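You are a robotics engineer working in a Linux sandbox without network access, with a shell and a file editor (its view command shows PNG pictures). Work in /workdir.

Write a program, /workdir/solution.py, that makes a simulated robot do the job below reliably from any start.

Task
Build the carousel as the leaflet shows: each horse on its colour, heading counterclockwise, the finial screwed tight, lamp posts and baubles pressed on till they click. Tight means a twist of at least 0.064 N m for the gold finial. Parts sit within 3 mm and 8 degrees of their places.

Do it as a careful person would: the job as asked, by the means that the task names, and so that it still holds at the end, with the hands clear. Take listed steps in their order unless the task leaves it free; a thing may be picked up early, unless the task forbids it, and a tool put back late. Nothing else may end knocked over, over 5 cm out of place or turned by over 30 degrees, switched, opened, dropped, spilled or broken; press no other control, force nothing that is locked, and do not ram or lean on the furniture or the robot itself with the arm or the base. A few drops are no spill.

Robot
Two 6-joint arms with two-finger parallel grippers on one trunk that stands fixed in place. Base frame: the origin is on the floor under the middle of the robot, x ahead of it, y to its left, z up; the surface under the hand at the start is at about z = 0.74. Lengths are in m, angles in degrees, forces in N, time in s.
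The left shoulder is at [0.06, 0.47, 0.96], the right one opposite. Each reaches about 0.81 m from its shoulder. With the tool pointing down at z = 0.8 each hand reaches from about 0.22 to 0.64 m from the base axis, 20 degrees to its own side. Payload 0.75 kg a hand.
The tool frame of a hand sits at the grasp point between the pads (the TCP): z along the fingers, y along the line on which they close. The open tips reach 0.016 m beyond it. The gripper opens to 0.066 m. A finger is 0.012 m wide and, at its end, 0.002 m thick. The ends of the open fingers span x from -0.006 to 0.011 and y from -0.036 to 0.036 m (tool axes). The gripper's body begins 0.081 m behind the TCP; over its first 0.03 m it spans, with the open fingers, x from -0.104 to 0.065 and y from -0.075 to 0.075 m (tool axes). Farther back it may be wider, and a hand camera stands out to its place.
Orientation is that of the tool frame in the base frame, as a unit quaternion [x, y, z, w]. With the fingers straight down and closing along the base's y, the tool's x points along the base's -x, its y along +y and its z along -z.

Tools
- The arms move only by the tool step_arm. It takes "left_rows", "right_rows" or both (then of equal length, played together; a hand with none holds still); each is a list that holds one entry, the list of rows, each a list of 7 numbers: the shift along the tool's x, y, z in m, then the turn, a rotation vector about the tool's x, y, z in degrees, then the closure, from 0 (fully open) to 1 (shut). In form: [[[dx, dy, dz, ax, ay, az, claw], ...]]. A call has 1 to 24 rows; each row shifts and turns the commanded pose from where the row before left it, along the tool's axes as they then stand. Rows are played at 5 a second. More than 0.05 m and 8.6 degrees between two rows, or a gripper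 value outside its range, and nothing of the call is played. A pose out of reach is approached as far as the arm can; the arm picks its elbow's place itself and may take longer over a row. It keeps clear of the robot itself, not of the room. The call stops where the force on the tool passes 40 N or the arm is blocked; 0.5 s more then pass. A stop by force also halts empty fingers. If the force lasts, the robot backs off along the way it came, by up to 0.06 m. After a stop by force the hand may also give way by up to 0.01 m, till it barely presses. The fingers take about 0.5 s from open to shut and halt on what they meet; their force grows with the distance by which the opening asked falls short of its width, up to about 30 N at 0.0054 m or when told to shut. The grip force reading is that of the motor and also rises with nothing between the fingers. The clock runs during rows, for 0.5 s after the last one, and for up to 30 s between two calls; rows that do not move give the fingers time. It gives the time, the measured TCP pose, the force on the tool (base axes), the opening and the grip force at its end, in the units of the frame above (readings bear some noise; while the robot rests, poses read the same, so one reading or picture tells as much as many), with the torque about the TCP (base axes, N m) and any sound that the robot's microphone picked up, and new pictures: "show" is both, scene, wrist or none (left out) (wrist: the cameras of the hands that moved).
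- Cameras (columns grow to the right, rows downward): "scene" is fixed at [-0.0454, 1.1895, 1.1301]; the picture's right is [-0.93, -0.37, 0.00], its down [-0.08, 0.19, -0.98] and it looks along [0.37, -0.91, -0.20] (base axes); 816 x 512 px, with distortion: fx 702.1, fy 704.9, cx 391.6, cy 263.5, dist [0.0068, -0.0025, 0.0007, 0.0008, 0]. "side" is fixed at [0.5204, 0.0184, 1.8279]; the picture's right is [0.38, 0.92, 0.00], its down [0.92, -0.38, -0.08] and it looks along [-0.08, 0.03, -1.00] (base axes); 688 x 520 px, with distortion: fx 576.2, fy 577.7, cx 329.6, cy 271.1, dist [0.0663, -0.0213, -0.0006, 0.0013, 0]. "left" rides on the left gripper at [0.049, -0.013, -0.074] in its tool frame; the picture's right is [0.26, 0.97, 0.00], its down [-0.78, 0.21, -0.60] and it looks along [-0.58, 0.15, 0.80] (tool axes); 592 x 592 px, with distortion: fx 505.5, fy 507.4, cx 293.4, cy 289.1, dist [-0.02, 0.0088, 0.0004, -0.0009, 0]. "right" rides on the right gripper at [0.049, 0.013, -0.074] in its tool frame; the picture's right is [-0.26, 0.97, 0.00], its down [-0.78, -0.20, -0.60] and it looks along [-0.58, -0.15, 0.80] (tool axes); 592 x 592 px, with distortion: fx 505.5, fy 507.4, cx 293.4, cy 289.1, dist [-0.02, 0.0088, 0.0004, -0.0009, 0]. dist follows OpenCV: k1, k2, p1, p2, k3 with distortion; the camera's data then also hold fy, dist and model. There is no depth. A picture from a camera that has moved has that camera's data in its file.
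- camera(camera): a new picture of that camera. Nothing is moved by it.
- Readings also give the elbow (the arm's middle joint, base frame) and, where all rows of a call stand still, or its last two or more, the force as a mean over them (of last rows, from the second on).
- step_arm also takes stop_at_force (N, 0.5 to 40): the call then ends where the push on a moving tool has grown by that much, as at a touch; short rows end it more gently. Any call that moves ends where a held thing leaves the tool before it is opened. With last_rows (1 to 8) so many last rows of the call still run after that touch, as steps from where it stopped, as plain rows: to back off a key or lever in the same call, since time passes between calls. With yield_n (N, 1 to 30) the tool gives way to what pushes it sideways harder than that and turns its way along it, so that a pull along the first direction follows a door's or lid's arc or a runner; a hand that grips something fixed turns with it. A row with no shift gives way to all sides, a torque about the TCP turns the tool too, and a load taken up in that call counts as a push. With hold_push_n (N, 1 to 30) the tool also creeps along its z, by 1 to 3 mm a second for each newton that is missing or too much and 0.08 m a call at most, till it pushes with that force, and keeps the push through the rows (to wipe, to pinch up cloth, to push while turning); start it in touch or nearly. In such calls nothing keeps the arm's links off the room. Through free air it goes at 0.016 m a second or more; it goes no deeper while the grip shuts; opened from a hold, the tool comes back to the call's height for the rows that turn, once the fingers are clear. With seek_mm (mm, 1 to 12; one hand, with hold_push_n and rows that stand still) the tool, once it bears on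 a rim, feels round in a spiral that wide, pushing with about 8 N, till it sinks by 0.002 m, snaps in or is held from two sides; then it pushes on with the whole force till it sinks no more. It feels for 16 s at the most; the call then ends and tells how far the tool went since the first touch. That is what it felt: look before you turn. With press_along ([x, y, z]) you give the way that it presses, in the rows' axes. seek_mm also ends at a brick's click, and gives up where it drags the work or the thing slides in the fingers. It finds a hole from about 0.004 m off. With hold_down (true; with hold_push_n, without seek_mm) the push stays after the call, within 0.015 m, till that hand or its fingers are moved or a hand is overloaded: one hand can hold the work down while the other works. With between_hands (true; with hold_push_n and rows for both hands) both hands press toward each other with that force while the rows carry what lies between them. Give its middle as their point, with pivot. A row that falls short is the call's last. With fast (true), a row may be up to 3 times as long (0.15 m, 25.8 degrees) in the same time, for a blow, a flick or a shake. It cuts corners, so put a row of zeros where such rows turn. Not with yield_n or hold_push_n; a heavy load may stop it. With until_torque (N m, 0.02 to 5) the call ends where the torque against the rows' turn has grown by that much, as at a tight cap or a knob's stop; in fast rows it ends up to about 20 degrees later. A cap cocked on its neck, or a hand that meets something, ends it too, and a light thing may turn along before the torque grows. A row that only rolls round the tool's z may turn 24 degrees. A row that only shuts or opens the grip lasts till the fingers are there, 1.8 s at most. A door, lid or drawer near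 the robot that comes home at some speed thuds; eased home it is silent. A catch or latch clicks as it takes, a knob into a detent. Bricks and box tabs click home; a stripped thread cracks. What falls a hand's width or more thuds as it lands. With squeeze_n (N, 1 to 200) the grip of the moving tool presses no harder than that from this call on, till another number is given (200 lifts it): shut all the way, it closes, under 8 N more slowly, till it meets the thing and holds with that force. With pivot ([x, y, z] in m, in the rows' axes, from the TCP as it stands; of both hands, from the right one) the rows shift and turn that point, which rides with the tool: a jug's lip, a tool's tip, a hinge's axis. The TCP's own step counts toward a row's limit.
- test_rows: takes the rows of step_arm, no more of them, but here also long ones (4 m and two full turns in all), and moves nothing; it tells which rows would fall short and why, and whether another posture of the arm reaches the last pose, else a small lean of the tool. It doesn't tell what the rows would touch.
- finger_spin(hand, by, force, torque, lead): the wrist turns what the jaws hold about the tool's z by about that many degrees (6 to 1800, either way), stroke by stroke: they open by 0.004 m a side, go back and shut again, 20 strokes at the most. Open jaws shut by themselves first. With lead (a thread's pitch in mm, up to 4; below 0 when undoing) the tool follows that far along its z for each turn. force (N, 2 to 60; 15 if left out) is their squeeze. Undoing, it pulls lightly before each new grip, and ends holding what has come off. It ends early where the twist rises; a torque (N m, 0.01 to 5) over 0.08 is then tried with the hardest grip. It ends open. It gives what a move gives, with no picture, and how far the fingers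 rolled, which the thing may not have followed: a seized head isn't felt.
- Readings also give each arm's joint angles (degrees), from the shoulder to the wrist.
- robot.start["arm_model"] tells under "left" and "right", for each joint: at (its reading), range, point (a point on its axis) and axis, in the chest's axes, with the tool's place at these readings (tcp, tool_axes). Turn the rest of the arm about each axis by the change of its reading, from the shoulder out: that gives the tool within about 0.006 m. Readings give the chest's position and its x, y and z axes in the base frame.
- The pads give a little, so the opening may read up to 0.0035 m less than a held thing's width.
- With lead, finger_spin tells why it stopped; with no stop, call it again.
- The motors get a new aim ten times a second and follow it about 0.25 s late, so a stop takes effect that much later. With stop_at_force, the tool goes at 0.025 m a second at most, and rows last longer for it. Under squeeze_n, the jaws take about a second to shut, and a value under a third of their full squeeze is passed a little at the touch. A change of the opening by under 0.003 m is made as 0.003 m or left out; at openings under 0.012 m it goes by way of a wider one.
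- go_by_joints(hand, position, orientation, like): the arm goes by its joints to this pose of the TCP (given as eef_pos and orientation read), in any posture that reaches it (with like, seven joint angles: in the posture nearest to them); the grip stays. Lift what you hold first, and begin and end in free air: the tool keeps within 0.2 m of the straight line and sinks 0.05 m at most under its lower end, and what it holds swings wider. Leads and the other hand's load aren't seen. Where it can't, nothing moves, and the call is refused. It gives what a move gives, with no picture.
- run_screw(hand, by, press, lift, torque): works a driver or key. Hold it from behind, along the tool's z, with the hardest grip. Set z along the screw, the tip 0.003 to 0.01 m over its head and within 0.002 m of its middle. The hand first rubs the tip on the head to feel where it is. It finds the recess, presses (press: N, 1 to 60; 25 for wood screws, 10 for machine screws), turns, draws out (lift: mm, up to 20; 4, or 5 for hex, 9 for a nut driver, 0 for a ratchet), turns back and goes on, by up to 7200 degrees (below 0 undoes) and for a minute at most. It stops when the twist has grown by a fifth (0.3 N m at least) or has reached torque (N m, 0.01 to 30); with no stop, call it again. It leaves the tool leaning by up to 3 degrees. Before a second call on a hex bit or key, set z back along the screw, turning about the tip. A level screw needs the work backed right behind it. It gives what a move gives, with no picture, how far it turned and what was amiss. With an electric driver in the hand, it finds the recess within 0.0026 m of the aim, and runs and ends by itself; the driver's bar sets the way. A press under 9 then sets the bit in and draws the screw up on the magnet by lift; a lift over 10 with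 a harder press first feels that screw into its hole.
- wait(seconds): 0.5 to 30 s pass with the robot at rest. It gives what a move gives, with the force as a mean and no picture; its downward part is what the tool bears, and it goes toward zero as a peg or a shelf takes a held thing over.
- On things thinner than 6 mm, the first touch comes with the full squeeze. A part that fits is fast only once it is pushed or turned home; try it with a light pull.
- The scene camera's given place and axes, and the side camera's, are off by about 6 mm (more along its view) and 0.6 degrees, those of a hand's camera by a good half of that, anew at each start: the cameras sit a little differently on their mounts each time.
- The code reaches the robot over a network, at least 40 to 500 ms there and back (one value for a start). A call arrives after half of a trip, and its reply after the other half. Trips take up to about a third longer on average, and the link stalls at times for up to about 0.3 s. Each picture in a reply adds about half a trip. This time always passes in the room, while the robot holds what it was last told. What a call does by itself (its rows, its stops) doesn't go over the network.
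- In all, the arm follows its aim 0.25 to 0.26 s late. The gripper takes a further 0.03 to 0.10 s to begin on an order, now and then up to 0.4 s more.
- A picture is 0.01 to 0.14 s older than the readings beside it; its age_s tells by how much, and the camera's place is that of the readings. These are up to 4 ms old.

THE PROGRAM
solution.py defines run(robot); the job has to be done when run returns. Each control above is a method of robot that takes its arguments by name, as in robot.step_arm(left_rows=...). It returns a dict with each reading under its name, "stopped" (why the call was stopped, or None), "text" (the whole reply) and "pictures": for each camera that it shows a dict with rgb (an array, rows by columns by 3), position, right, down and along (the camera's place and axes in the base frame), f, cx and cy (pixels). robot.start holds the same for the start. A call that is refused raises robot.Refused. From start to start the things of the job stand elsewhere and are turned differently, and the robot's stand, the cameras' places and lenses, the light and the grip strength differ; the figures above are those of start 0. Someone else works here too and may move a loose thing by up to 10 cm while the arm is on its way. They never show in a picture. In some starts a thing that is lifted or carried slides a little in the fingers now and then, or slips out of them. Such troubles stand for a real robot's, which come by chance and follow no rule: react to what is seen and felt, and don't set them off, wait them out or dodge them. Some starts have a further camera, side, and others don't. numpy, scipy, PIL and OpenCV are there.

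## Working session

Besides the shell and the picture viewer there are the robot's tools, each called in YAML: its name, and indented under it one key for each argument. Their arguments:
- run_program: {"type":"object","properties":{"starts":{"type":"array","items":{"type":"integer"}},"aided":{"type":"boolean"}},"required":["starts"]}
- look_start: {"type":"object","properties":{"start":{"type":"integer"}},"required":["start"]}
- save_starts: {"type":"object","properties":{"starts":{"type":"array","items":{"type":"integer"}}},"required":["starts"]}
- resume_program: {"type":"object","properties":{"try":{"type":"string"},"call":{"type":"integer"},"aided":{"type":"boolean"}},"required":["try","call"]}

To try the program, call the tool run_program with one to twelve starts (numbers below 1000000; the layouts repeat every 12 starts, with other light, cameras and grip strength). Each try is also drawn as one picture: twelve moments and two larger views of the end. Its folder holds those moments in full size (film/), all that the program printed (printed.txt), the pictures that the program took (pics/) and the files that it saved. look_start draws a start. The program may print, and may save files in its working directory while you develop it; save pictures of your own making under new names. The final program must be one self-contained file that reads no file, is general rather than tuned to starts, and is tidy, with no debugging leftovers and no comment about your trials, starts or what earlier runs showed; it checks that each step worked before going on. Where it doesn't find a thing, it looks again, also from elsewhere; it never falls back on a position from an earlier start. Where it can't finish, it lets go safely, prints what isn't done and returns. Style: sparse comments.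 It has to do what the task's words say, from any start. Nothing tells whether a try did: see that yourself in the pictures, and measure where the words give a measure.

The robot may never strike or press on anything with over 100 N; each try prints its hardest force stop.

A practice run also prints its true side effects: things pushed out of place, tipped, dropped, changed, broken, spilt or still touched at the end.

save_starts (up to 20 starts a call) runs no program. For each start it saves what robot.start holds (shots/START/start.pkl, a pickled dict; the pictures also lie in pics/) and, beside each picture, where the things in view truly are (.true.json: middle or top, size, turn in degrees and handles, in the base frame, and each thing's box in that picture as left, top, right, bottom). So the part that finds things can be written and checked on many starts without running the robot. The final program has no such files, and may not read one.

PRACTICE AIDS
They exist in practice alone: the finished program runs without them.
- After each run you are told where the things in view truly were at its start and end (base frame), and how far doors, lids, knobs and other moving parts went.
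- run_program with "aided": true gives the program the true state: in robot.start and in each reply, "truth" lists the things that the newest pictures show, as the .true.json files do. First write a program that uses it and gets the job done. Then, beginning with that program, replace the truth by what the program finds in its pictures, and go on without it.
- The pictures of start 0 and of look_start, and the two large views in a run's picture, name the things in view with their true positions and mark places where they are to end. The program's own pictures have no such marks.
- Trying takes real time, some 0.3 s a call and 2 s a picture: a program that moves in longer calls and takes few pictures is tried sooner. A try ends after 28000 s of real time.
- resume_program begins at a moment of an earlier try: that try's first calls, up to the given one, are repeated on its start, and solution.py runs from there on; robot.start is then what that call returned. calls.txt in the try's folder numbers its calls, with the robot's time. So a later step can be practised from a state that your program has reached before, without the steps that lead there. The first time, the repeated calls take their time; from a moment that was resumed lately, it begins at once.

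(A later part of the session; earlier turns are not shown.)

```bash
cd /workdir; cat src/85_fitting.py src/50_room.py
```

```text
# ---------------------------------------------------------------- fitting parts

AIM_SPOTS = combos(*[np.arange(-2, 2.01, 0.1) * MM] * 2).T
TENON_TURNS = np.array([0, 0, 3, -3, 5.5, -5.5]) * DEG
PINCH_FORCES, THUMB_FORCES = (6, 9, 12, 15, 18, 18), np.minimum(np.arange(6, 48, 3), 28)
THUMB_GAP, THREAD = 5 * MM, 6 * MM
FINIAL_OPENING, FINIAL_SQUEEZE, FINIAL_TORQUE = FINIAL.width + FINGER_ROOM, 20, 0.09


class Seat:
    """The place of a part on the deck, or on the part that carries it."""

    def __init__(self, offset, carrier=None):
        self.offset, self.carrier = offset, carrier

    @property
    def base(self):
        return (self.carrier.shape, self.carrier.pose) if self.carrier else DECK_IN_PLACE

    @property
    def pose(self):
        return self.base[1] @ self.offset


class Fitter(Hands):
    """Sets parts into their seats with one hand while the other hand's camera watches."""

    def watch_posts(self, watcher, points):
        """Postures from which the free arm's camera sees these points, their costs and the costs of pairing them."""
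        worker, middle = self.other(watcher), points.mean(0)
        drops = np.linspace(0, worker.part.kind.mouth + LINE_UP, 3) if worker.part else [0]
        hanging = [(shape, raised(pose, -drop)) for shape, pose in limbs(worker) + burden(worker) for drop in drops]
        terrain = Terrain(self.scenery, self.things(), hanging)
        q, sights, cost = viewpoints(watcher, middle, (0.15, 0.18, 0.22, 0.27), terrain, 22 * MM)
        eyes, blockers = (watcher.tool(q) @ watcher.mount)[:, :3, 3], self.things() + limbs(worker)
        hidden = np.mean([cast(p, unit(eyes - p), blockers)[0] < norm(eyes - p, axis=1) for p in points], 0)
        cost = 0.3 * cost + 8 * hidden + 10 * norm(eyes - middle, axis=1) + 8 * (sights[:, 2] + 0.5) ** 2
        level = unit(sights[:, :2])
        return q, cost, 4 * (level @ level.T) ** 2 + 0.1 * norm(q - q[:, None], axis=2)

    def witness(self, watcher):
        view = watcher.look()
        view.screens += limbs(self.other(watcher))[:3]
        view.cover([])
        return view

    def register(self, views, seat):
        """Sets the poses of these views right by the thing that bears the seat."""
        if seat.carrier and seat.carrier.kind is CANOPY:
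            pose, quality = self.measure(seat.carrier, seat.carrier.pose, views, (1, 1, 0.3, 1, 1, 5))
            if quality < 0.25:
                raise Trouble("the canopy is not to be seen in its place")
            seat.carrier.pose = pose
        shape, pose = seat.base
        others = [thing for thing in self.things() if thing[0] is not shape] + sum(map(burden, self.arms), [])
        stiffness = np.diag(np.repeat([1 / (1.5 * MM), 1 / (0.5 * DEG)], 3) ** 2)
        for view in views:
            seen = fit_shape(shape, pose, [view], lambda p: (stiffness, gap(p, pose)), others, (10, 6, 4, 3, 2, 2))[0]
            view.pose = pose @ inv(seen) @ view.pose
            view.screens = [(screen, pose @ inv(seen) @ place) for screen, place in view.screens]
        return views

    def watch(self, watcher, points, seat):
        """Two views of these points from different sides."""
        self.open_wide(watcher)
        q, cost, pairing = self.watch_posts(watcher, points)
        partners = (cost + pairing).min(1, initial=np.inf)
        first = self.move_to_best(watcher, q, cost + partners + 1e-3 * norm(q - watcher.q, axis=1))
        view = self.witness(watcher)
        self.move_to_best(watcher, q, cost + pairing[first])
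        return self.register([view, self.witness(watcher)], seat)

    def approach(self, arm, seat):
        kind = arm.part.kind
        cost, _, goal = best_pose(arm, seat.pose[None], self.terrain(), 2 * MM, rise=kind.mouth + LINE_UP)
        if not np.isfinite(cost):
            raise Trouble(f"the {kind.name} cannot be brought to its place in this grip")
        self.hover(arm, raised(goal, kind.mouth) @ inv(arm.hold))

    def line_up(self, arm, seat):
        """Holds the part just over its seat and has the other hand measure how it sits; gives its goal."""
        part, mouth = arm.part, arm.part.kind.mouth
        arm.glide(raised(facing(part.kind.period, arm.held(), seat.pose), mouth + LINE_UP) @ inv(arm.hold))
        views = self.watch(self.other(arm), apply(seat.pose, [(0, 0, mouth + z * MM) for z in (0, 12, 24)]), seat)
        if not self.refit_hold(arm, views, lambda start: self.measure(part, start, views)):
            raise Trouble(f"the {part.kind.name} does not sit well in the hand")
        if part.kind in COLUMNS:
            arm.hold = inv(arm.tool()) @ self.square_up(part, arm.held(), views)
        return facing(part.kind.period, arm.held(), seat.pose)

    def peck(self, arm, goal):
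        """Sets the part lightly on the likeliest spots, one after the other, till it sinks in.

        The finial is set down only once, as its thread could catch on the way to the next spot."""
        kind, foot = arm.part.kind, arm.hold[:3, 3]
        mouth, depth = raised(goal, kind.mouth), np.clip(0.45 * kind.mouth, 2.8 * MM, 4.5 * MM)
        bite = min(0.76 * depth, 0.6 * kind.mouth)
        arm.poise(raised(mouth, 4 * MM) @ inv(arm.hold), foot, 0.8 * MM, 3)
        odds, drift = bell(AIM_SPOTS, 0.5 * MM), np.zeros(2)
        for angle in [0] if kind is FINIAL else TENON_TURNS * (kind in COLUMNS):
            spot = AIM_SPOTS[cv2.GaussianBlur(odds.reshape(41, 41), (0, 0), 3).argmax()]
            arm.land(shift(*spot - drift, -depth) @ mouth @ turn(Z, angle) @ inv(arm.hold))
            offset = (arm.held() - mouth)[:3, 3]
            if -bite - 0.2 * MM < offset[2] < 2.2 * MM - depth:
                arm.play([arm.aim + arm.give(1.5 * DOWN, foot)] * 2)
            if (arm.held() - mouth)[2, 3] < -bite:
                return True
            drift += 0.4 * (offset[:2] - spot)
            odds *= 1 - 0.9 * bell(AIM_SPOTS - offset[:2], 0.33 * MM)
        return False

    def enter(self, arm, seat):
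        """Gets the part into its seat, as far as it goes without force; gives the pose that it has when home."""
        kind = arm.part.kind
        self.approach(arm, seat)
        for _ in range(6):
            goal = self.line_up(arm, seat)
            if norm(gap(arm.held(), goal)[3:]) > 7 * DEG:
                arm.lift(LINE_UP)
                self.approach(arm, seat)
            elif self.peck(arm, goal):
                views, held = self.register([self.witness(self.other(arm))], seat), arm.held()
                pose, quality = refine(kind, held, views, self.things(), anchored(kind, held, (1, 1, 3, 4, 4, 1)))
                goal = facing(0, held, shift(*(held - goal)[:2, 3]) @ goal)
                entered = quality > 0.3 and (pose - seat.pose)[2, 3] < max(kind.mouth - 1.2 * MM, 1.2 * MM)
                if entered and self.sink(arm, goal):
                    return goal
        raise Trouble(f"the {kind.name} does not go in")

    def sink(self, arm, goal):
        """Slides a part down into its seat; False if it sticks."""
        for height in np.arange(0, arm.part.kind.mouth, 12 * MM)[::-1]:
            arm.glide(raised(goal, height) @ inv(arm.hold), pace=4 * MM)
            if (arm.held() - goal)[2, 3] > height + 12 * MM:
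                break
        arm.play([arm.aim + arm.give(2 * DOWN, arm.hold[:3, 3])] * 2)
        return (arm.held() - goal)[2, 3] < 5 * MM

    def clicked(self):
        return any(arm.clicked for arm in self.arms)

    def press(self, arm, point, floor, forces, centring):
        """Presses with a point of the tool, force after force, till there is a click or it sinks to the place `floor`.

        `centring` is the share of its sideways drift that is made good each time, so that a tall part does not jam."""
        aim = arm.aim
        with suppress(Trouble):
            for force in forces:
                offset = apply(arm.tool(), [point])[0] - floor
                if self.clicked() or offset[2] < 0:
                    break
                aim = aim + centring * (arm.joints(shift(*-offset[:2]) @ arm.tool(), arm.q) - arm.q)
                arm.play([aim + arm.give(force * DOWN, point)] * 2)

    def thumb(self, part):
        """Presses a part home with the fingertips on its top."""
        top = raised(part.pose, 2 * part.shape.middle[2] - MM)
        corners = shift(*PAD_END) @ shift(-5 * MM * np.clip(SLANTS / (15 * DEG), -1, 1))
        tools = top @ SPINS @ inv(corners @ turn(Y, np.pi - SLANTS))[:, None]
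        costs = np.array([effort(arm, tools, self.terrain(part), THUMB_GAP) for arm in self.arms]) + 3 * SLANT_COSTS[:, None]
        if not np.isfinite(costs.min()):
            raise Trouble(f"no hand gets at the top of the {part.kind.name}")
        side, slant, spin = np.unravel_index(costs.argmin(), costs.shape)
        arm, tool, point = self.arms[side], tools[slant, spin], corners[slant, :3, 3]
        self.hover(arm, tool)
        arm.rest(4, THUMB_GAP)
        arm.poise(raised(tool, 6 * MM), point, 0.8 * MM)
        arm.land(raised(tool, -2 * MM))
        self.press(arm, point, top[:3, 3] + 9 * MM * DOWN, THUMB_FORCES, 1.0 * (part.kind is POST))
        arm.slacken()
        arm.lift(HOVER)

    def view_of(self, part, seat):
        watcher = max(self.arms, key=lambda arm: norm(arm.tool()[:2, 3] - part.pose[:2, 3]))
        return self.watch(watcher, apply(part.pose, part.shape.points[:5]), seat)

    def inspect(self, part, seat):
        """Measures a part that has been let go; gives how far it is from its seat, as a nudge."""
        views = self.view_of(part, seat)
        part.pose, quality = self.measure(part, part.pose, views, (1.5, 1.5, 2, 4, 4, 5))
        if quality < 0.35:
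            part.state = MISSING
            raise Trouble(f"the {part.kind.name} is not in its place")
        if part.kind is LOWER:
            part.pose = self.square_up(part, part.pose, views)
        middle = shift(*part.shape.middle)
        return gap(facing(part.kind.period, part.pose, seat.pose) @ middle, part.pose @ middle)

    @contextmanager
    def astride(self, arm, tool, opening):
        """Brings the open fingers down about a fitted part, and afterwards takes them off it whatever has happened."""
        arm.rest(2, opening)
        self.hover(arm, tool)
        arm.poise(raised(tool, 8 * MM), PAD_END, 1.5 * MM, 3)
        arm.land(tool)
        arm.confirm(tool, 3 * MM)
        try:
            yield
        finally:
            arm.rest(2, opening, squeeze_n=200)
            arm.lift(HOVER)

    def true_up(self, lead, tolerance):
        """Turns the canopy lightly by its hub till it is square with the deck, but for this lead."""
        canopy = self.those(FITTED, CANOPY)[0]
        for _ in range(3):
            self.view_of(canopy, Seat(np.eye(4), canopy))
            angle = wrap(lead - np.arctan2(*canopy.pose[1::-1, 0]), CANOPY.period)
            if abs(angle) < tolerance:
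                break
            cost, arm, tool, opening = best_grip(canopy, self.arms, self.terrain(canopy), SLANT_COSTS[:, None])
            if not np.isfinite(cost):
                raise Trouble("no hand gets at the canopy's hub")
            with self.astride(arm, tool, opening):
                arm.rest(8, 0, squeeze_n=5)
                arm.glide(canopy.pose @ turn(Z, angle) @ inv(canopy.pose) @ tool)
            canopy.pose = canopy.pose @ turn(Z, angle)

    def screw(self, finial, seat):
        """Turns the finial down till it withstands the torque."""
        terrain, home = self.terrain(finial), raised(upright(seat.pose), -THREAD)
        arm, tools = max(((arm, longest_stroke(arm, raised(home, 2 * MM), hold, terrain))
                          for hold in holds(FINIAL)[::-1] for arm in self.arms), key=lambda stroke: len(stroke[1]))
        if len(tools) < 5:
            raise Trouble("no hand can turn the finial")
        with self.astride(arm, raised(tools[0], finial.pose[2, 3] - home[2, 3]), FINIAL_OPENING):
            self.wind(arm, finial, home, tools)

    def resistance(self, arm, tools):
        """Turns the hand through these poses; gives the mean torque that it then bears."""
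        arm.glide(*tools)
        torques = [arm.wrench[5]]
        for _ in range(2):
            arm.rest()
            torques.append(arm.wrench[5])
        return np.mean(torques)

    def wind(self, arm, finial, home, tools):
        """Turns stroke by stroke, first with open fingers, till the torque twice in a row is well over that of free turning.

        The last strokes are short, as the fingers slide on the tight finial and would then lever it aside."""
        free, firm, short = [], 0, 0
        for count in range(8 * len(SPINS) // len(tools) + 40):
            pose, quality = self.measure(finial, finial.pose, [self.witness(arm)], (1.5, 1.5, 2, 2, 2, 2))
            if quality < 0.35:
                raise Trouble("the finial is not to be seen")
            left, idle = np.clip(pose[2, 3] - home[2, 3], 0, THREAD), count < 3
            finial.pose, stroke = raised(home, left), raised(tools, left - MM)
            short += bool(short or left < 0.9 * MM)
            if not idle:
                arm.rest(4, 0, squeeze_n=FINIAL_SQUEEZE + max(short - 28, 0))
                if abs(arm.opening - 23 * MM) > 2.4 * MM:
                    raise Trouble("the fingers have missed the finial")
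            torque = self.resistance(arm, stroke[1:4])
            firm = firm + 1 if not idle and torque > np.percentile(free, 70) + FINIAL_TORQUE else 0
            if firm >= 2 and left < 1.5 * MM:
                return
            if idle or not (short or firm):
                free.append(torque)
            if idle or short or firm:
                stroke = stroke[:4]
            arm.glide(*stroke[4:])
            arm.rest(2, FINIAL_OPENING, squeeze_n=200)
            arm.glide(*raised(stroke[::-1], MM))
        raise Trouble("the finial does not get tight")

# ---------------------------------------------------------------- room to move

CELL = 1.5 * MM
CORNER = np.array([-0.45, -0.8])
FLOOR_PLAN = CORNER + CELL * np.moveaxis(np.mgrid[:600, :1068], 0, -1)
TRAVEL_MARGINS = np.array([3, 10, 20]) * MM


def hand_points():
    """Points on a fingertip, on the rest of that finger and on the hand's body, in tool axes."""
    body = prism(oblong(-20, 22, -77, 77), -98, -72, BLACK) + prism(oblong(20, 64, -25, 25), -93, -69, BLACK)
    body += prism(oblong(-113, -65, -22, 22), -134, -98, BLACK) + prism(oblong(-65, 20, -25, 25), -130, -90, BLACK)
    body += hull(np.c_[oblong(-38, 22, -40, 40), [-135] * 4], np.c_[oblong(-24, 22, -77, 77), [-98] * 4], BLACK)[:4]
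    body += lathe([(38, -240), (38, -130, BLACK)], 12)
    tip = np.r_[FINGER.vertices, FINGER.points]
    finger = np.r_[FINGER.vertices, Shape([(c / MM, BLACK) for c in FINGER.corners], 9).points]
    return tip[tip[:, 2] > -8 * MM], finger[finger[:, 2] <= -8 * MM], Shape(body, 15)


TIP_POINTS, FINGER_POINTS, BODY = hand_points()
BODY_POINTS = BODY.points
SLEEVE = Shape(lathe([(0, 0), (40, 0, BLACK), (40, 330), (0, 330)], 8), 22)


def limbs(arm):
    """The (shape, pose) pairs of an arm from the elbow on."""
    _, fore, tool = (arm.base @ link for link in links(arm.q + arm.errors[:6]))
    return [(FINGER, tool @ shift(y=arm.opening / 2)), (FINGER_MATE, tool @ shift(y=-arm.opening / 2)), (BODY, tool),
            (SLEEVE, fore)]


def burden(arm):
    return [(arm.part.shape, arm.tool() @ arm.hold)] if arm.part else []


def cells(points):
    return np.clip(((points[..., :2] - CORNER) / CELL + 0.5).astype(int), 0, np.array(FLOOR_PLAN.shape[:2]) - 1)


def stamp(heights, shape, pose):
    """Raises the height map to cover a shape."""
    points = apply(pose, np.r_[shape.points, shape.vertices])
    np.maximum.at(heights, tuple(cells(points).T), points[:, 2])


class Terrain:
    """A height map of everything that the hands must stay clear of, and the things that hang above it."""

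    def __init__(self, heights, things=(), hanging=()):
        self.heights, self.widened = heights.copy(), {}
        for shape, pose in things:
            stamp(self.heights, shape, pose)
        self.hanging = hanging and cKDTree(np.concatenate([apply(pose, shape.points[:600]) for shape, pose in hanging]))

    def height(self, points, margin):
        size = 2 * round(margin / CELL) + 1
        if size not in self.widened:
            self.widened[size] = cv2.dilate(self.heights, cv2.getStructuringElement(cv2.MORPH_ELLIPSE, (size, size)))
        index = cells(points)
        return self.widened[size][index[..., 0], index[..., 1]]

    def headroom(self, poses, points, margin):
        """For each pose, the least height of its points over all that lies within the margin of them."""
        rooms = [np.zeros(0)]
        for first in range(0, len(poses), 400):
            placed_points = apply(np.float32(poses[first:first + 400]), np.float32(points))
            rooms.append((placed_points[..., 2] - self.height(placed_points, margin)).min(1))
        return np.concatenate(rooms)

    def clears(self, tools, opening, extra=0.0):
        """Whether the hand is free at each of these poses; extra widens its margins."""
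        free = np.ones(len(tools), bool)
        for points, margin, lift in ((TIP_POINTS, 1.5 * MM, -1.5 * MM), (FINGER_POINTS, 3 * MM, 0)):
            points = points + (0, opening / 2, 0)
            free[free] = self.headroom(tools[free], np.r_[points, points * (1, -1, 1)], margin + extra) > lift
        free[free] = self.headroom(tools[free], BODY_POINTS, 9 * MM + extra) > 5 * MM + extra
        return free

    def passes(self, arm, postures, margin):
        """Whether the hand and its load keep this far from everything in each posture."""
        fingers = np.r_[FINGER.vertices, FINGER_POINTS] + (0, arm.opening / 2, 0)
        points = np.r_[fingers, fingers * (1, -1, 1), BODY_POINTS]
        if arm.part:
            points = np.r_[points, apply(arm.hold, arm.part.shape.points[:400])]
        tools = arm.tool(postures)
        free = (self.headroom(tools, points, margin) > margin) & self.spares(arm, postures)
        if self.hanging:
            sleeves = arm.base @ links(postures[free] + arm.errors[:6])[1]
            limb = np.concatenate([apply(tools[free], points[::2]), apply(sleeves, SLEEVE.points)], 1)
            free[free] = np.isinf(self.hanging.query(limb, distance_upper_bound=margin + 12 * MM)[0]).all(1)
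        return free

    def spares(self, arm, postures):
        """Whether the forearm is free in each posture."""
        return self.headroom(arm.base @ links(postures + arm.errors[:6])[1], SLEEVE.points, 15 * MM) > 5 * MM


def detours(arm, q):
    """Postures above and behind this one."""
    lifted = q - np.array([6, 14, 26])[:, None] * DEG * SHOULDER
    backed = arm.joints(shift(z=np.array([0.01, 0.04, 0.06])) @ arm.tool(q) @ shift(z=np.array([-0.04, -0.04, -0.1])), q)
    return np.r_[lifted, backed, [np.r_[q[0], PARKED[1:5], q[5]]]]


def leeway(arm, postures, terrain):
    """How many of the margins the arm keeps in each posture."""
    return sum(terrain.passes(arm, postures, margin) for margin in TRAVEL_MARGINS)


def travel(arm, goal, terrain):
    """Takes the arm to a posture: straight up out of a tight place, across by its joints and straight down."""
    def clear_above(q):
        postures = arm.joints(raised(arm.tool(q), np.arange(0, 55, 10) * MM), q)
        room = leeway(arm, postures, terrain)
        usable = np.logical_and.accumulate(np.r_[True, np.isfinite(arm.cost(postures[1:]))] & (room >= room[0]))
        index = (room * usable).argmax()
        return postures[index] if index else q

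    start, top = clear_above(arm.q), clear_above(goal)
    if start is not arm.q:
        arm.glide(arm.tool(start))
    cross(arm, top, terrain)
    if top is not goal:
        arm.glide(arm.tool(goal))


def cross(arm, goal, terrain):
    """Takes the arm to a posture by its joints, round what is in the way."""
    def blocked(a, b):
        path = np.linspace(a, b, 3 + int(norm((b - a) * JOINT_WEIGHTS) / (1.2 * DEG)))
        from_ends = norm(arm.tool(path)[:, None, :3, 3] - arm.tool(ends)[:, :3, 3], axis=2)
        needed = np.minimum((end_levels + np.maximum(from_ends // (20 * MM) - 1, -0.5)).min(1), len(TRAVEL_MARGINS))
        return (leeway(arm, path, terrain) < np.floor(needed)).any()

    ends = np.array([arm.q, goal])
    end_levels = leeway(arm, ends, terrain)
    nodes = np.r_[detours(arm, arm.q), detours(arm, goal)]
    share = RANDOM.uniform(0, 1, (80, 1))
    scatter = RANDOM.normal((0, -12, 0, 0, 0, 0), (14, 14, 20, 25, 25, 25), (80, 6)) * DEG
    nodes = np.r_[nodes, share * arm.q + (1 - share) * goal + scatter]
    nodes = nodes[arm.cost(nodes) < 6]
    nodes = np.r_[ends, nodes[terrain.passes(arm, nodes, TRAVEL_MARGINS[-1])]]
    lengths = norm((nodes - nodes[:, None]) * JOINT_WEIGHTS, axis=2) + 20 * DEG
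    here, checked, refusals = 0, set(), 0
    for _ in range(300):
        costs, onward = dijkstra(lengths, indices=1, return_predecessors=True)
        if not np.isfinite(costs[here]):
            break
        route = [here]
        while route[-1] != 1:
            route.append(onward[route[-1]])
        a, b = next((leg for leg in zip(route, route[1:]) if leg not in checked), route[:2])
        if (a, b) not in checked:
            checked.add((a, b))
            if not blocked(nodes[a], nodes[b]):
                continue
        elif swing_far(arm, nodes[b]):
            if b == 1:
                return
            here = b
            continue
        elif (refusals := refusals + 1) > 3:
            break
        lengths[a, b] = lengths[b, a] = np.inf
    arm.mishaps.append(goal)
    raise NoWay(f"the {arm.side} arm finds no free way")


def swing_far(arm, goal, depth=2):
    """Swings to a posture, by halves where the robot refuses the whole way."""
    return arm.swing(goal) or depth > 0 and swing_far(arm, (arm.q + goal) / 2, depth - 1) and swing_far(
        arm, goal, depth - 1)


def viewpoints(arm, target, distances, terrain, margin):
    """Postures from which the arm's camera sees the target past its load: the postures, their lines of sight and costs."""
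    azimuth, lean, spin, distance = combos(range(0, 360, 30), (8, 22, 36, 50, 64), range(0, 360, 30), distances)
    cameras = turn(Z, azimuth * DEG) @ turn(Y, np.pi - lean * DEG) @ turn(Z, spin * DEG) @ arm.mount
    sights = cameras[:, :3, :3] @ unit(np.array([-0.33 * arm.signs[0], -0.15, 1] if arm.part else [0, 0, 1]))
    cameras[:, :3, 3] = target - sights * distance[:, None]
    q = arm.joints(cameras @ inv(arm.mount))
    cost = arm.cost(q)
    good = np.isfinite(cost)
    good[good] = terrain.passes(arm, q[good], margin)
    return q[good], sights[good], cost[good]
```

```bash
cd /workdir; cat src/62_parts.py src/64_grips.py
```

```text
# ---------------------------------------------------------------- finding the parts

class Kind:
    """A sort of part. `period` is the turn about its axis after which it is the same (0: round), `rests` are the
    tilts at which it stands or lies, `mouth` is how deep it goes into or onto its place, `grip` is the height and
    width of the piece that the fingers take, and `pinches` are height, width, least and greatest skew of the odd
    grips that do for moving it."""

    def __init__(self, name, shape, colour, period, rests, mouth, grip, pinches=()):
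        self.name, self.shape, self.colour = name, shape, colour
        self.period, self.rests, self.mouth = period * DEG, np.array(rests) * DEG, mouth * MM
        self.grip_height, self.width = np.array(grip) * MM
        self.pinches = np.reshape(pinches, (-1, 4)) * (MM, MM, DEG, DEG)


POST = Kind("lamp post", post_shape(), GOLD, 0, (0, 90, 90, 90, 70, 110), 5.3, (34, 13.4),
            [(4, 13.6, 0, 25), (32, 13.4, 0, 25), (38, 13.4, 0, 25), (23, 46, 78, 90)])
BAUBLE = Kind("bauble", bauble_shape(), PURPLE, 0, (0, 84, 84, 84, 50, 138, 180), 4.8, (12.5, 16),
              [(14.3, 16.3, 0, 30), (14.3, 16.3, 30, 90)])
FINIAL = Kind("finial", finial_shape(), GOLD, 0, (0, 86, 86, 108), 2, (8, 24), [(6, 24, 0, 25), (22, 15.6, 0, 30)])
LOWER = Kind("lower column", column_shape(TEAL), TEAL, 90, (0, 90, 90, 180), 10, (43, 34), [(30, 34, 0, 15), (17, 34, 0, 15)])
UPPER = Kind("upper column", column_shape(WHITE), WHITE, 90, (0, 90), 10, (43, 34), [(30, 34, 0, 15)])
CANOPY = Kind("canopy", canopy_shape(), PINK, 90, (0, 0, 8), 54, (38, 30))
HORSES = [Kind(f"{name} horse", horse_shape(colour), colour, 360, (0, 90), 10, (81, 4))
          for name, colour in zip(("purple", "white", "pink", "teal"), PATCHES)]
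HORSE_RESTS = np.array([(0, 0), (0, 180), (90, 90), (90, -90), (90, 180), (73, 0)]) * DEG
COLUMNS = LOWER, UPPER
# The squat parts look much the same however they are turned about these points.
BULKS = {BAUBLE: shift(z=11.5 * MM), FINIAL: shift(z=6.3 * MM)}
SEARCH_ORDER = [CANOPY, HORSES[0], HORSES[2], HORSES[3], LOWER, UPPER, HORSES[1], BAUBLE, FINIAL, POST]
SEARCH_AREA = np.dstack([FLOOR_PLAN, ground(FLOOR_PLAN)])[1::3, 1::3]


def facing(period, pose, goal):
    """The goal, turned about its axis by whole periods (0: by any angle) to be nearest to this attitude."""
    angle = np.arctan2(*(inv(goal) @ pose)[1::-1, 0])
    return goal @ turn(Z, period * round(angle / period) if period else angle)


def socketed(poses):
    return (norm(poses[..., None, :2, 3] - TRAY_SOCKETS, axis=-1).min(-1) < 8 * MM) & (poses[..., 2, 2] > 0.99)


def dropped(shape, poses):
    """The poses lowered or raised till the shape touches the ground or the floor of a socket."""
    points = apply(poses, shape.tips)
    return shift(z=(ground(points) - points[..., 2]).max(1) - SOCKET_DEPTH * socketed(poses)) @ poses


def likeness(shape, poses, views, count=90):
    """For each pose, how well the pictures show the shape's colours there and not beside it; 1 at best."""
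    owner = shape.owner[:count]
    points, colours = apply(poses, shape.points[:count]), shape.colours[owner]
    normals = shape.normals[owner] @ np.swapaxes(poses[:, :3, :3], 1, 2)
    agreed, seen = np.zeros((2, 2, len(poses)))
    for view in views:
        facing = (unit(view.pose[:3, 3] - points) * normals).sum(-1)
        pixels = view.project(np.array([points, points + 3 * MM * normals]))
        weight = np.clip([3 * facing, 1.6 - 4 * np.abs(facing)], 0, 1) * view.shows(pixels) * (colours < OTHER)
        agreed, seen = agreed + (view.share(pixels, colours) * weight).sum(2), seen + weight.sum(2)
    inside, beside = agreed / (seen + 0.02 * len(owner) * (1 + len(views)))
    return inside - 0.6 * beside


def best_views(point, views, count):
    """The nearest views that show this point."""
    showing = [v for v in views if v.shows(v.project(point + 0.008 * np.eye(4, 3, -1))).any()]
    return sorted(showing, key=lambda v: norm(v.pose[:3, 3] - point))[:count]


def poll(points, views, colours):
    """The share of the views that show one of these colours at each point."""
    votes, voters = 0, 0.4
    for view in views:
        pixels = view.project(points)
        shown = view.shows(pixels) & (unit(view.pose[:3, 3] - points)[..., 2] > 0.35)
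        votes, voters = votes + sum(view.share(pixels, colour) for colour in colours) * shown, voters + shown
    return np.float32(votes / voters)


def disc_mask(radius):
    return cv2.getStructuringElement(cv2.MORPH_ELLIPSE, (2 * radius + 1,) * 2)


def colour_spots(colour, views, area, count):
    """Places above these cells of the search area where the views agree on a colour; white counts only near gold."""
    points = SEARCH_AREA[area] + np.array([7, 17, 30, 46])[:, None, None] * (0, 0, MM)
    votes = np.zeros((len(points), *area.shape), np.float32)
    votes[:, area] = np.maximum(poll(points, views, [colour]) - 0.5 * poll(points, views, [WOOD, GREY]), 0)
    if colour == WHITE:
        gold = np.zeros_like(votes[0])
        gold[area] = poll(points, views, [GOLD]).max(0)
        votes *= np.minimum(cv2.dilate(gold, disc_mask(6)) / 0.4, 1)
    votes = np.array([cv2.GaussianBlur(layer, (0, 0), 0.6) for layer in votes])
    top = votes.max(0)
    peaks = (top >= cv2.dilate(top, disc_mask(3))) & (top > 0.12) & area
    return points[votes.argmax(0)[peaks], np.flatnonzero(peaks[area])][np.argsort(-top[peaks])[:count]]


def guess_poses(kind, spot, views, count=400):
    """Resting poses of a part about this spot that look most like the pictures, and the best likeness."""
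    shape = kind.shape
    spins, tilts = RANDOM.uniform(0, 2 * np.pi, (2, count)), RANDOM.choice(kind.rests, count)
    if kind in HORSES:
        tilts, spins[1] = RANDOM.choice(HORSE_RESTS, count).T
    poses = turn(Z, spins[0]) @ turn(Y, tilts) @ turn(Z, spins[1])
    anchors = RANDOM.choice(shape.points[shape.colours[shape.owner] == kind.colour], (count, 2)).mean(1)
    poses[:, :3, 3] = spot - apply(poses, anchors[:, None])[:, 0]
    poses = dropped(shape, poses)
    scores = likeness(shape, poses, views, 50)
    return poses[np.argsort(-scores)[:32]], scores.max()


def climb(shape, poses, views):
    """Slides and turns each pose on the ground toward more likeness, keeping fewer and fewer of them."""
    for size, keep in ((1, 24), (0.8, 16), (0.7, 10), (0.5, 6), (0.35, 4), (0.25, 3)):
        steps = size * RANDOM.normal(0, 1, (3, len(poses), 200 // len(poses)))
        steps[:, :, 0] = 0
        middles = apply(poses, shape.middle[None])
        tries = shift(*steps[:2] * (2.5 * MM + shape.radius / 25)) @ shift(*middles.T).swapaxes(0, 1) @ turn(
            Z, steps[2] * 7 * MM / shape.radius) @ shift(*-middles.T).swapaxes(0, 1) @ poses[:, None]
        tries = dropped(shape, tries.reshape(-1, 4, 4))
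        scores = likeness(shape, tries, views).reshape(len(poses), -1)
        best = np.argsort(-scores.max(1))[:keep]
        poses = tries.reshape(len(poses), -1, 4, 4)[best, scores[best].argmax(1)]
    return poses, scores[best].max(1)


def anchored(kind, start, spread=(5, 5, 5, 10, 10, 10), axes=None):
    """A prior for fit_shape that holds a part near the pose `start`, with this spread in mm and degrees
    along and about the frame `axes`, or about the part's middle."""
    middle = shift(*kind.shape.middle)
    axes = shift(*(start @ middle)[:3, 3]) if axes is None else axes
    spread = np.array(spread) * np.repeat([MM, DEG], 3)

    def prior(pose):
        lever = np.eye(6)
        lever[:3, 3:] = np.cross(axes[:3, 3] - (pose @ middle)[:3, 3], np.eye(3))
        root = np.kron(np.eye(2), axes[:3, :3].T) @ lever / spread[:, None]
        stiffness = root.T @ root
        if not kind.period:
            stiffness[3:, 3:] += 1e6 * np.outer(pose[:3, 2], pose[:3, 2])
        return stiffness, gap(pose @ middle, start @ middle)
    return prior


def best_fit(fits):
    return max(fits, key=lambda fit: fit[1])


def search(kind, views, things, wanted, area, on_deck):
    """Poses of up to so many parts of a kind, in views that are covered by the things known so far."""
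    found, guesses, shape = [], [], kind.shape
    for spot in colour_spots(kind.colour, views, area, 10 + 3 * wanted):
        near = best_views(spot, views, 5)
        if near:
            guesses.append((*guess_poses(kind, spot, near, 1500 if kind in HORSES else 400), near))
    guesses.sort(key=lambda guess: -guess[1])
    fits = []
    for poses, _, near in guesses[:5 + 2 * wanted]:
        poses, scores = climb(shape, poses, near)
        if scores[0] > 0.2:
            starts = [poses[0], *(p for p in poses[1:] if norm(p[:3, 2] - poses[0][:3, 2]) > 0.4)]
            fits += [refine(kind, right_way_round(kind, start, near), near, things)
                     for start in starts + look_alikes(kind, poses[0])]
    for pose, quality in sorted(fits, key=lambda fit: -fit[1]):
        good = quality > 0.55 and pose[2, 3] > TRAY_Z / 2 if on_deck else quality > 0.35
        if len(found) < wanted and good and not any(overlap(shape, pose, shape, other) for other in found):
            found.append(pose)
    return found


def look_alikes(kind, pose):
    """Poses that are easily taken for this one."""
    if kind in BULKS:
        turns = [turn(Z, heading * DEG) @ turn(Y, tilt) for tilt in np.unique(kind.rests)
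                 for heading in range(0, 360, 45 if np.sin(tilt) > 0.1 else 360)]
        return list(dropped(kind.shape, shift(*(pose @ BULKS[kind])[:3, 3]) @ turns @ inv(BULKS[kind])))
    if kind is POST and abs(pose[2, 2]) < 0.85 or kind in HORSES:
        middle = apply(pose, kind.shape.middle[None])[0]
        return [shift(*middle) @ turn(Z, np.pi) @ shift(*-middle) @ pose]
    if kind is UPPER and pose[2, 2] < 0.85:
        barrel = apply(pose, [BARREL.middle])[0]
        return list(shift(*barrel) @ turn(Z, np.array([-25, 25, 155, 180, 205]) * DEG) @ shift(*-barrel) @ pose)
    return [pose @ turn(Z, 45 * DEG)] if kind is CANOPY else []


def right_way_round(kind, pose, views):
    """A part's pose, end for end if it is the lower column and the views show its pale tenon at the other end."""
    def paleness(pose):
        points, total = apply(pose, np.c_[disc(4), [10] * 16] * MM), 0
        for view in views:
            pixels = view.project(points)
            weight = np.clip(unit(points - view.pose[:3, 3]) @ pose[:3, 2] - 0.15, 0, 0.5) * view.shows(pixels)
            total += weight @ (view.share(pixels, PALE) + view.share(pixels, WOOD) - 0.4)
        return total

    other = pose @ shift(z=60 * MM) @ turn(X, np.pi)
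    return dropped(kind.shape, other[None])[0] if kind is LOWER and paleness(other) > paleness(pose) + 0.3 else pose


def refine(kind, start, views, things, prior=None, reaches=(7, 4, 3, 2)):
    """Fits a part's edges; gives the pose and how good it is, from 0 to 1."""
    near = [(shape, pose) for shape, pose in things if norm(pose[:3, 3] - start[:3, 3]) < 0.3]
    pose, met, _, _ = fit_shape(kind.shape, start, views[:4], prior or anchored(kind, start), near, reaches)
    return pose, np.sqrt(met * max(likeness(kind.shape, pose[None], views, 300)[0], 0))


def squared(kind, pose, views, others, trust):
    """A column's pose, turned about its axis till its square ends lie on edges in the pictures.

    `trust` favours the turn that it has."""
    key = Shape([(corners, index % OTHER) for index, (corners, _) in enumerate(key_faces(kind.colour))])
    turns = np.arange(-45, 45)[:, None] * DEG
    poses = pose @ turn(Z, turns[:, 0])
    scores = np.zeros(len(poses))
    for view in views:
        shade = cv2.GaussianBlur(np.log(np.float32(view.rgb) + 20), (0, 0), 0.7)
        for index, turned in enumerate(poses):
            points, normals, _ = view.outline(key, turned, [(BARREL, pose), *others], 1.5)
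            if len(points):
                a, b = (cv2.remap(shade, np.float32(view.project(points) + k * normals)[None], None, cv2.INTER_LINEAR)[0]
                        for k in (-1, 1))
                scores[index] += (np.sqrt(norm(a - b, axis=1).clip(0, 0.4)) - 0.22).sum()
    return poses[np.argmax(cv2.GaussianBlur(scores[:, None], (0, 0), 1.2)[:, 0] * (1 + trust * bell(turns, 6 * DEG)))]


def overlap(shape, pose, other, other_pose):
    """Whether two shapes stand in the same place."""
    distances = cKDTree(apply(other_pose, other.points)).query(apply(pose, shape.points[:200]))[0]
    return (distances < 2.5 * MM).mean() > 0.2

# ---------------------------------------------------------------- grips

SLANTS = np.array([0, 15, 25, 33, 40, 47, 54, 62, 75, 90, 105, 120, 135, -15, -25, -33, -40, -47, -54, -62, -75, -90,
                   -105, -120, -135]) * DEG
SLANT_COSTS = np.where(np.abs(SLANTS) > 80 * DEG, np.inf, 0.5 * SLANTS ** 2)
SPIN_STEP = 7.5 * DEG
SPINS = turn(Z, np.arange(48) * SPIN_STEP)
FINGER_ROOM, RELEASE_ROOM, HOVER, LINE_UP = np.array([11, 5, 35, 12]) * MM
HOP_COST = 3.0


def holds(kind, on_its_side=False):
    """For each slant of the fingers against a part's axis, the part's pose in the hand that pinches it.

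    At positive slants the camera is above the fingers when the part is upright."""
    sin, cos = np.abs(np.sin(SLANTS)), np.cos(SLANTS)
    depth = kind.width / 2 if kind not in HORSES else 6 * MM if on_its_side else 20 * MM
    beyond = np.minimum(8 * MM * sin, depth - MM - PAD_HALF * np.abs(cos))
    height = kind.grip_height - PAD_HALF * (1 - sin) * np.sign(cos)
    return shift(*PAD_END) @ turn(Y, np.pi - SLANTS) @ shift(np.sign(SLANTS) * beyond, 0, -height)


def grips(kind, poses):
    """The hand's pose for each pose of a part, slant and spin."""
    return np.reshape([pose @ SPINS @ inv(holds(kind, abs(pose[2, 1]) > 0.5))[:, None] for pose in poses],
                      (-1, len(SLANTS), len(SPINS), 4, 4))


def levelled(kind, pose):
    """A round part's pose, turned about its axis till its y axis is level."""
    return pose if kind.period else pose @ turn(Z, np.arctan2(-pose[2, 1], -pose[2, 0]))


def effort(arm, tools, terrain, opening, rise=HOVER / 2):
    """A cost for working at each of these tool poses, which are reached from above; infinite where it cannot be."""
    shape, tools = tools.shape[:-2], tools.reshape(-1, 4, 4)
    cost = np.where(tools[:, 2, 2] < 0.1, 0, np.inf)
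    q = arm.joints(tools)
    cost += arm.cost(q) + 0.3 * arm.cost(arm.joints(raised(tools, rise), q))
    good = np.isfinite(cost)
    good[good] = terrain.clears(tools[good], opening)
    good[good] = terrain.spares(arm, q[good])
    cost[good] += 1.0 * ~terrain.clears(tools[good], opening, 3 * MM)
    cost[good] += 0.6 * (terrain.headroom(tools[good], BODY_POINTS, 20 * MM) < 5 * MM)
    return np.where(good, cost, np.inf).reshape(shape)


def alike(kind, costs):
    """The least of the costs of spins that give the same grip."""
    return costs.reshape(*costs.shape[:-1], -1, round(kind.period / SPIN_STEP) or 1).min(-2)


def symmetries(kind):
    return SPINS[::round(kind.period / SPIN_STEP) or 1]


def attitudes(azimuths, leans, spins):
    """Turns of the tool in which its fingers close about level."""
    azimuth, lean, spin = combos(azimuths, leans, spins) * DEG
    poses = turn(Z, azimuth) @ turn(Y, np.pi - lean) @ turn(Z, spin)
    return poses[np.abs(poses[:, 2, 1]) < 0.4]


def odd_grips(part, turns, depths):
    """Yields sets of grips with these turns that do for moving a part: tool poses, their opening and their costs."""
    skews = np.arcsin(np.minimum(np.abs(turns[:, :3, 1] @ part.pose[:3, 2]), 1))
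    for height, width, least, greatest in part.kind.pinches:
        for most, depth in itertools.product((greatest,) if least else (8 * DEG, greatest), depths):
            chosen = (skews >= least) & (skews <= most)
            tools = shift(*apply(part.pose, [(0, 0, height)])[0]) @ turns[chosen] @ shift(-PAD_END[0], 0, -depth * MM)
            costs = 2 * np.minimum(skews[chosen], 0.6) + 3 * np.abs(tools[:, 2, 1]) + 0.5 * tools[:, 2, 2] + 0.2 * depth - 1.6
            if len(tools):
                yield tools, width + 8 * MM + 15 * MM * np.sin(most - least), costs


def any_grip(part, arm, terrain):
    """The best of the odd grips: its cost, the tool's pose and the opening."""
    best = np.inf, None, None
    turns = attitudes(range(0, 360, 10), range(0, 60, 5), range(0, 360, 10))
    for tools, opening, costs in odd_grips(part, turns, (10.5, 13)):
        costs = costs + effort(arm, tools, terrain, opening)
        if costs.min() < best[0]:
            best = costs.min(), tools[costs.argmin()], opening
    return best


def efforts(kind, poses, arms, terrain, room, rise=HOVER / 2):
    """The effort for each arm, pose of a part, slant and spin."""
    return np.array([effort(arm, grips(kind, poses), terrain, kind.width + room, rise) for arm in arms])


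def best_grip(part, arms, terrain, ahead=0.0, onward=(0.5, 0.5)):
    """The cheapest grip on a part: its cost, the arm, the tool's pose and the opening.

    `ahead` holds the costs that follow each arm, slant and spin, `onward` those that follow each arm's odd grips."""
    kind, options = part.kind, []
    pose = levelled(kind, part.pose)
    tools = grips(kind, [pose])[0]
    if kind in HORSES:
        forward, _, upward = np.moveaxis(tools[..., :3, 2] @ pose[:3, :3], -1, 0)
        head_in_way = (forward < -0.3) & (upward > -0.2)
        ahead = ahead + np.where(head_in_way, np.inf, 4 * np.maximum(upward + 0.2, 0))
    for room, penalty in ((FINGER_ROOM, 0), (7 * MM, 0.7)):
        costs = efforts(kind, pose[None], arms, terrain, room)[:, 0] + ahead + 6 * np.abs(tools[..., 2, 1]) + penalty
        side, slant, spin = np.unravel_index(costs.argmin(), costs.shape)
        options.append((costs.min(), arms[side], tools[slant, spin], kind.width + room))
    for arm, later in zip(arms, onward):
        if min(option[0] for option in options) > later + 1.5:
            cost, tool, opening = any_grip(part, arm, terrain)
            options.append((cost + later, arm, tool, opening))
    return min(options, key=lambda option: option[0])


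def best_pose(arm, poses, terrain, room, extra=0.0, rise=HOVER / 2):
    """Of these poses for the part in the hand and their equals, the cheapest: its cost, index and pose."""
    if not len(poses):
        return np.inf, None, None
    poses = poses[:, None] @ symmetries(arm.part.kind)
    costs = effort(arm, poses @ inv(arm.hold), terrain, arm.opening + room, rise) + np.reshape(extra, (-1, 1))
    index = np.unravel_index(costs.argmin(), costs.shape)
    return costs[index], index[0], poses[index]


def remote(points, arms):
    """Whether these points lie near the end of the arms' reach or near the nook behind the deck."""
    reach = np.min([norm(points[..., :2] - arm.base[:2, 3], axis=-1) for arm in arms], 0)
    return (reach > 0.61) | (norm(points[..., :2] - KEY_SPOT[:2], axis=-1) < 0.17)


def free_spots(radius, arms, terrain, whim=0.0):
    """Places on free, level ground near either arm and between them; `whim` varies the choice."""
    heights = terrain.heights
    level = np.abs(heights - ground(FLOOR_PLAN)) + cv2.morphologyEx(heights, cv2.MORPH_GRADIENT, disc_mask(1)) < MM
    level[tuple(cells(TRAY_SOCKETS).T)] = False
    level &= (FLOOR_PLAN[..., 0] > -0.29) & (np.abs(FLOOR_PLAN[..., 1]) < 0.55) & ~remote(FLOOR_PLAN, arms)
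    spare = CELL * cv2.distanceTransform(np.uint8(level & (heights < -0.02)), cv2.DIST_L2, 3) - radius
    fair = np.where(spare > 8 * MM, np.minimum(spare, 0.045), -9) - 0.03 * norm(FLOOR_PLAN - (-0.1, 0), axis=2)
    fair += whim * cv2.resize(RANDOM.normal(size=(20, 36)), fair.shape[::-1], interpolation=cv2.INTER_CUBIC)
    off = np.array([np.abs(norm(FLOOR_PLAN - arm.base[:2, 3], axis=2) - 0.48) for arm in arms])
    scores = [fair - 0.3 * remoteness for remoteness in (*off, off.max(0))]
    return [FLOOR_PLAN[np.unravel_index(score.argmax(), score.shape)] for score in scores if score.max() > -1]


def resting_places(part, arms, terrain):
    """Poses in which a part can be put down: standing, and lying if it lies now.

    For a part that has been put down again and again, other spots are tried."""
    kind, lying = part.kind, part.pose[2, 2] < 0.8
    attitudes = list(turn(Z, np.arange(0, kind.period or 1e-6, 30 * DEG)))
    if lying and kind is not CANOPY:
        spin = np.arctan2(part.pose[2, 1], -part.pose[2, 0])
        attitudes += list(turn(Z, np.arange(0, 360, 30) * DEG) @ turn(Y, kind.rests[1]) @ turn(Z, spin))
    radius = kind.shape.radius if lying or kind is CANOPY else 20 * MM
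    spots = free_spots(radius, arms, terrain, 4 * MM * np.clip(part.moves - 2, 0, 4))
    places = [shift(*spot) @ attitude @ shift(z=-kind.shape.middle[2]) for spot in spots for attitude in attitudes]
    return dropped(kind.shape, np.reshape(places, (-1, 4, 4)))


class Route:
    """The cheapest way to get a part into a grip that serves all the goals, putting it down and taking it anew if need be."""

    def __init__(self, part, goals, arms, terrain):
        kind = part.kind
        self.places = resting_places(part, arms, terrain)
        rests = alike(kind, efforts(kind, self.places, arms, terrain, FINGER_ROOM))
        ahead = alike(kind, efforts(kind, goals, arms, terrain, RELEASE_ROOM, kind.mouth + LINE_UP)).mean(1)
        ahead = ahead + SLANT_COSTS[:, None]
        wobbly = (self.places[:, 2, 2] > 0.9) * (kind is POST) * 2.0
        for _ in range(3):
            self.worth = (rests + ahead[:, None]).min((0, 2, 3), initial=np.inf) + HOP_COST + wobbly
            ahead = np.minimum(ahead, (rests + self.worth[:, None, None]).min(1, initial=np.inf))
        tilting = np.abs(self.places[:, 2, 2] - part.pose[2, 2])
        onward = (rests.min((2, 3)) + self.worth + 10 * tilting).min(1, initial=np.inf) + 1
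        self.cost, self.arm, self.tool, self.opening = best_grip(
            part, arms, terrain, np.tile(ahead, len(SPINS) // ahead.shape[2]), onward)


def longest_stroke(arm, pose, hold, terrain):
    """The longest row of hand poses that turns the finial clockwise where it stands."""
    tools = np.tile(pose @ SPINS[::-1] @ inv(hold), (2, 1, 1))
    costs, q = effort(arm, tools, terrain, FINIAL.width + FINGER_ROOM), arm.joints(tools)
    best, first = slice(0, 0), 0
    for last in range(len(tools)):
        if costs[last] > 2.5:
            first = last + 1
        elif np.abs(q[last] - q[last - 1]).max() > 20 * DEG:
            first = last
        if best.stop - best.start < last + 1 - first <= 22:
            best = slice(first, last + 1)
    return tools[best]
```

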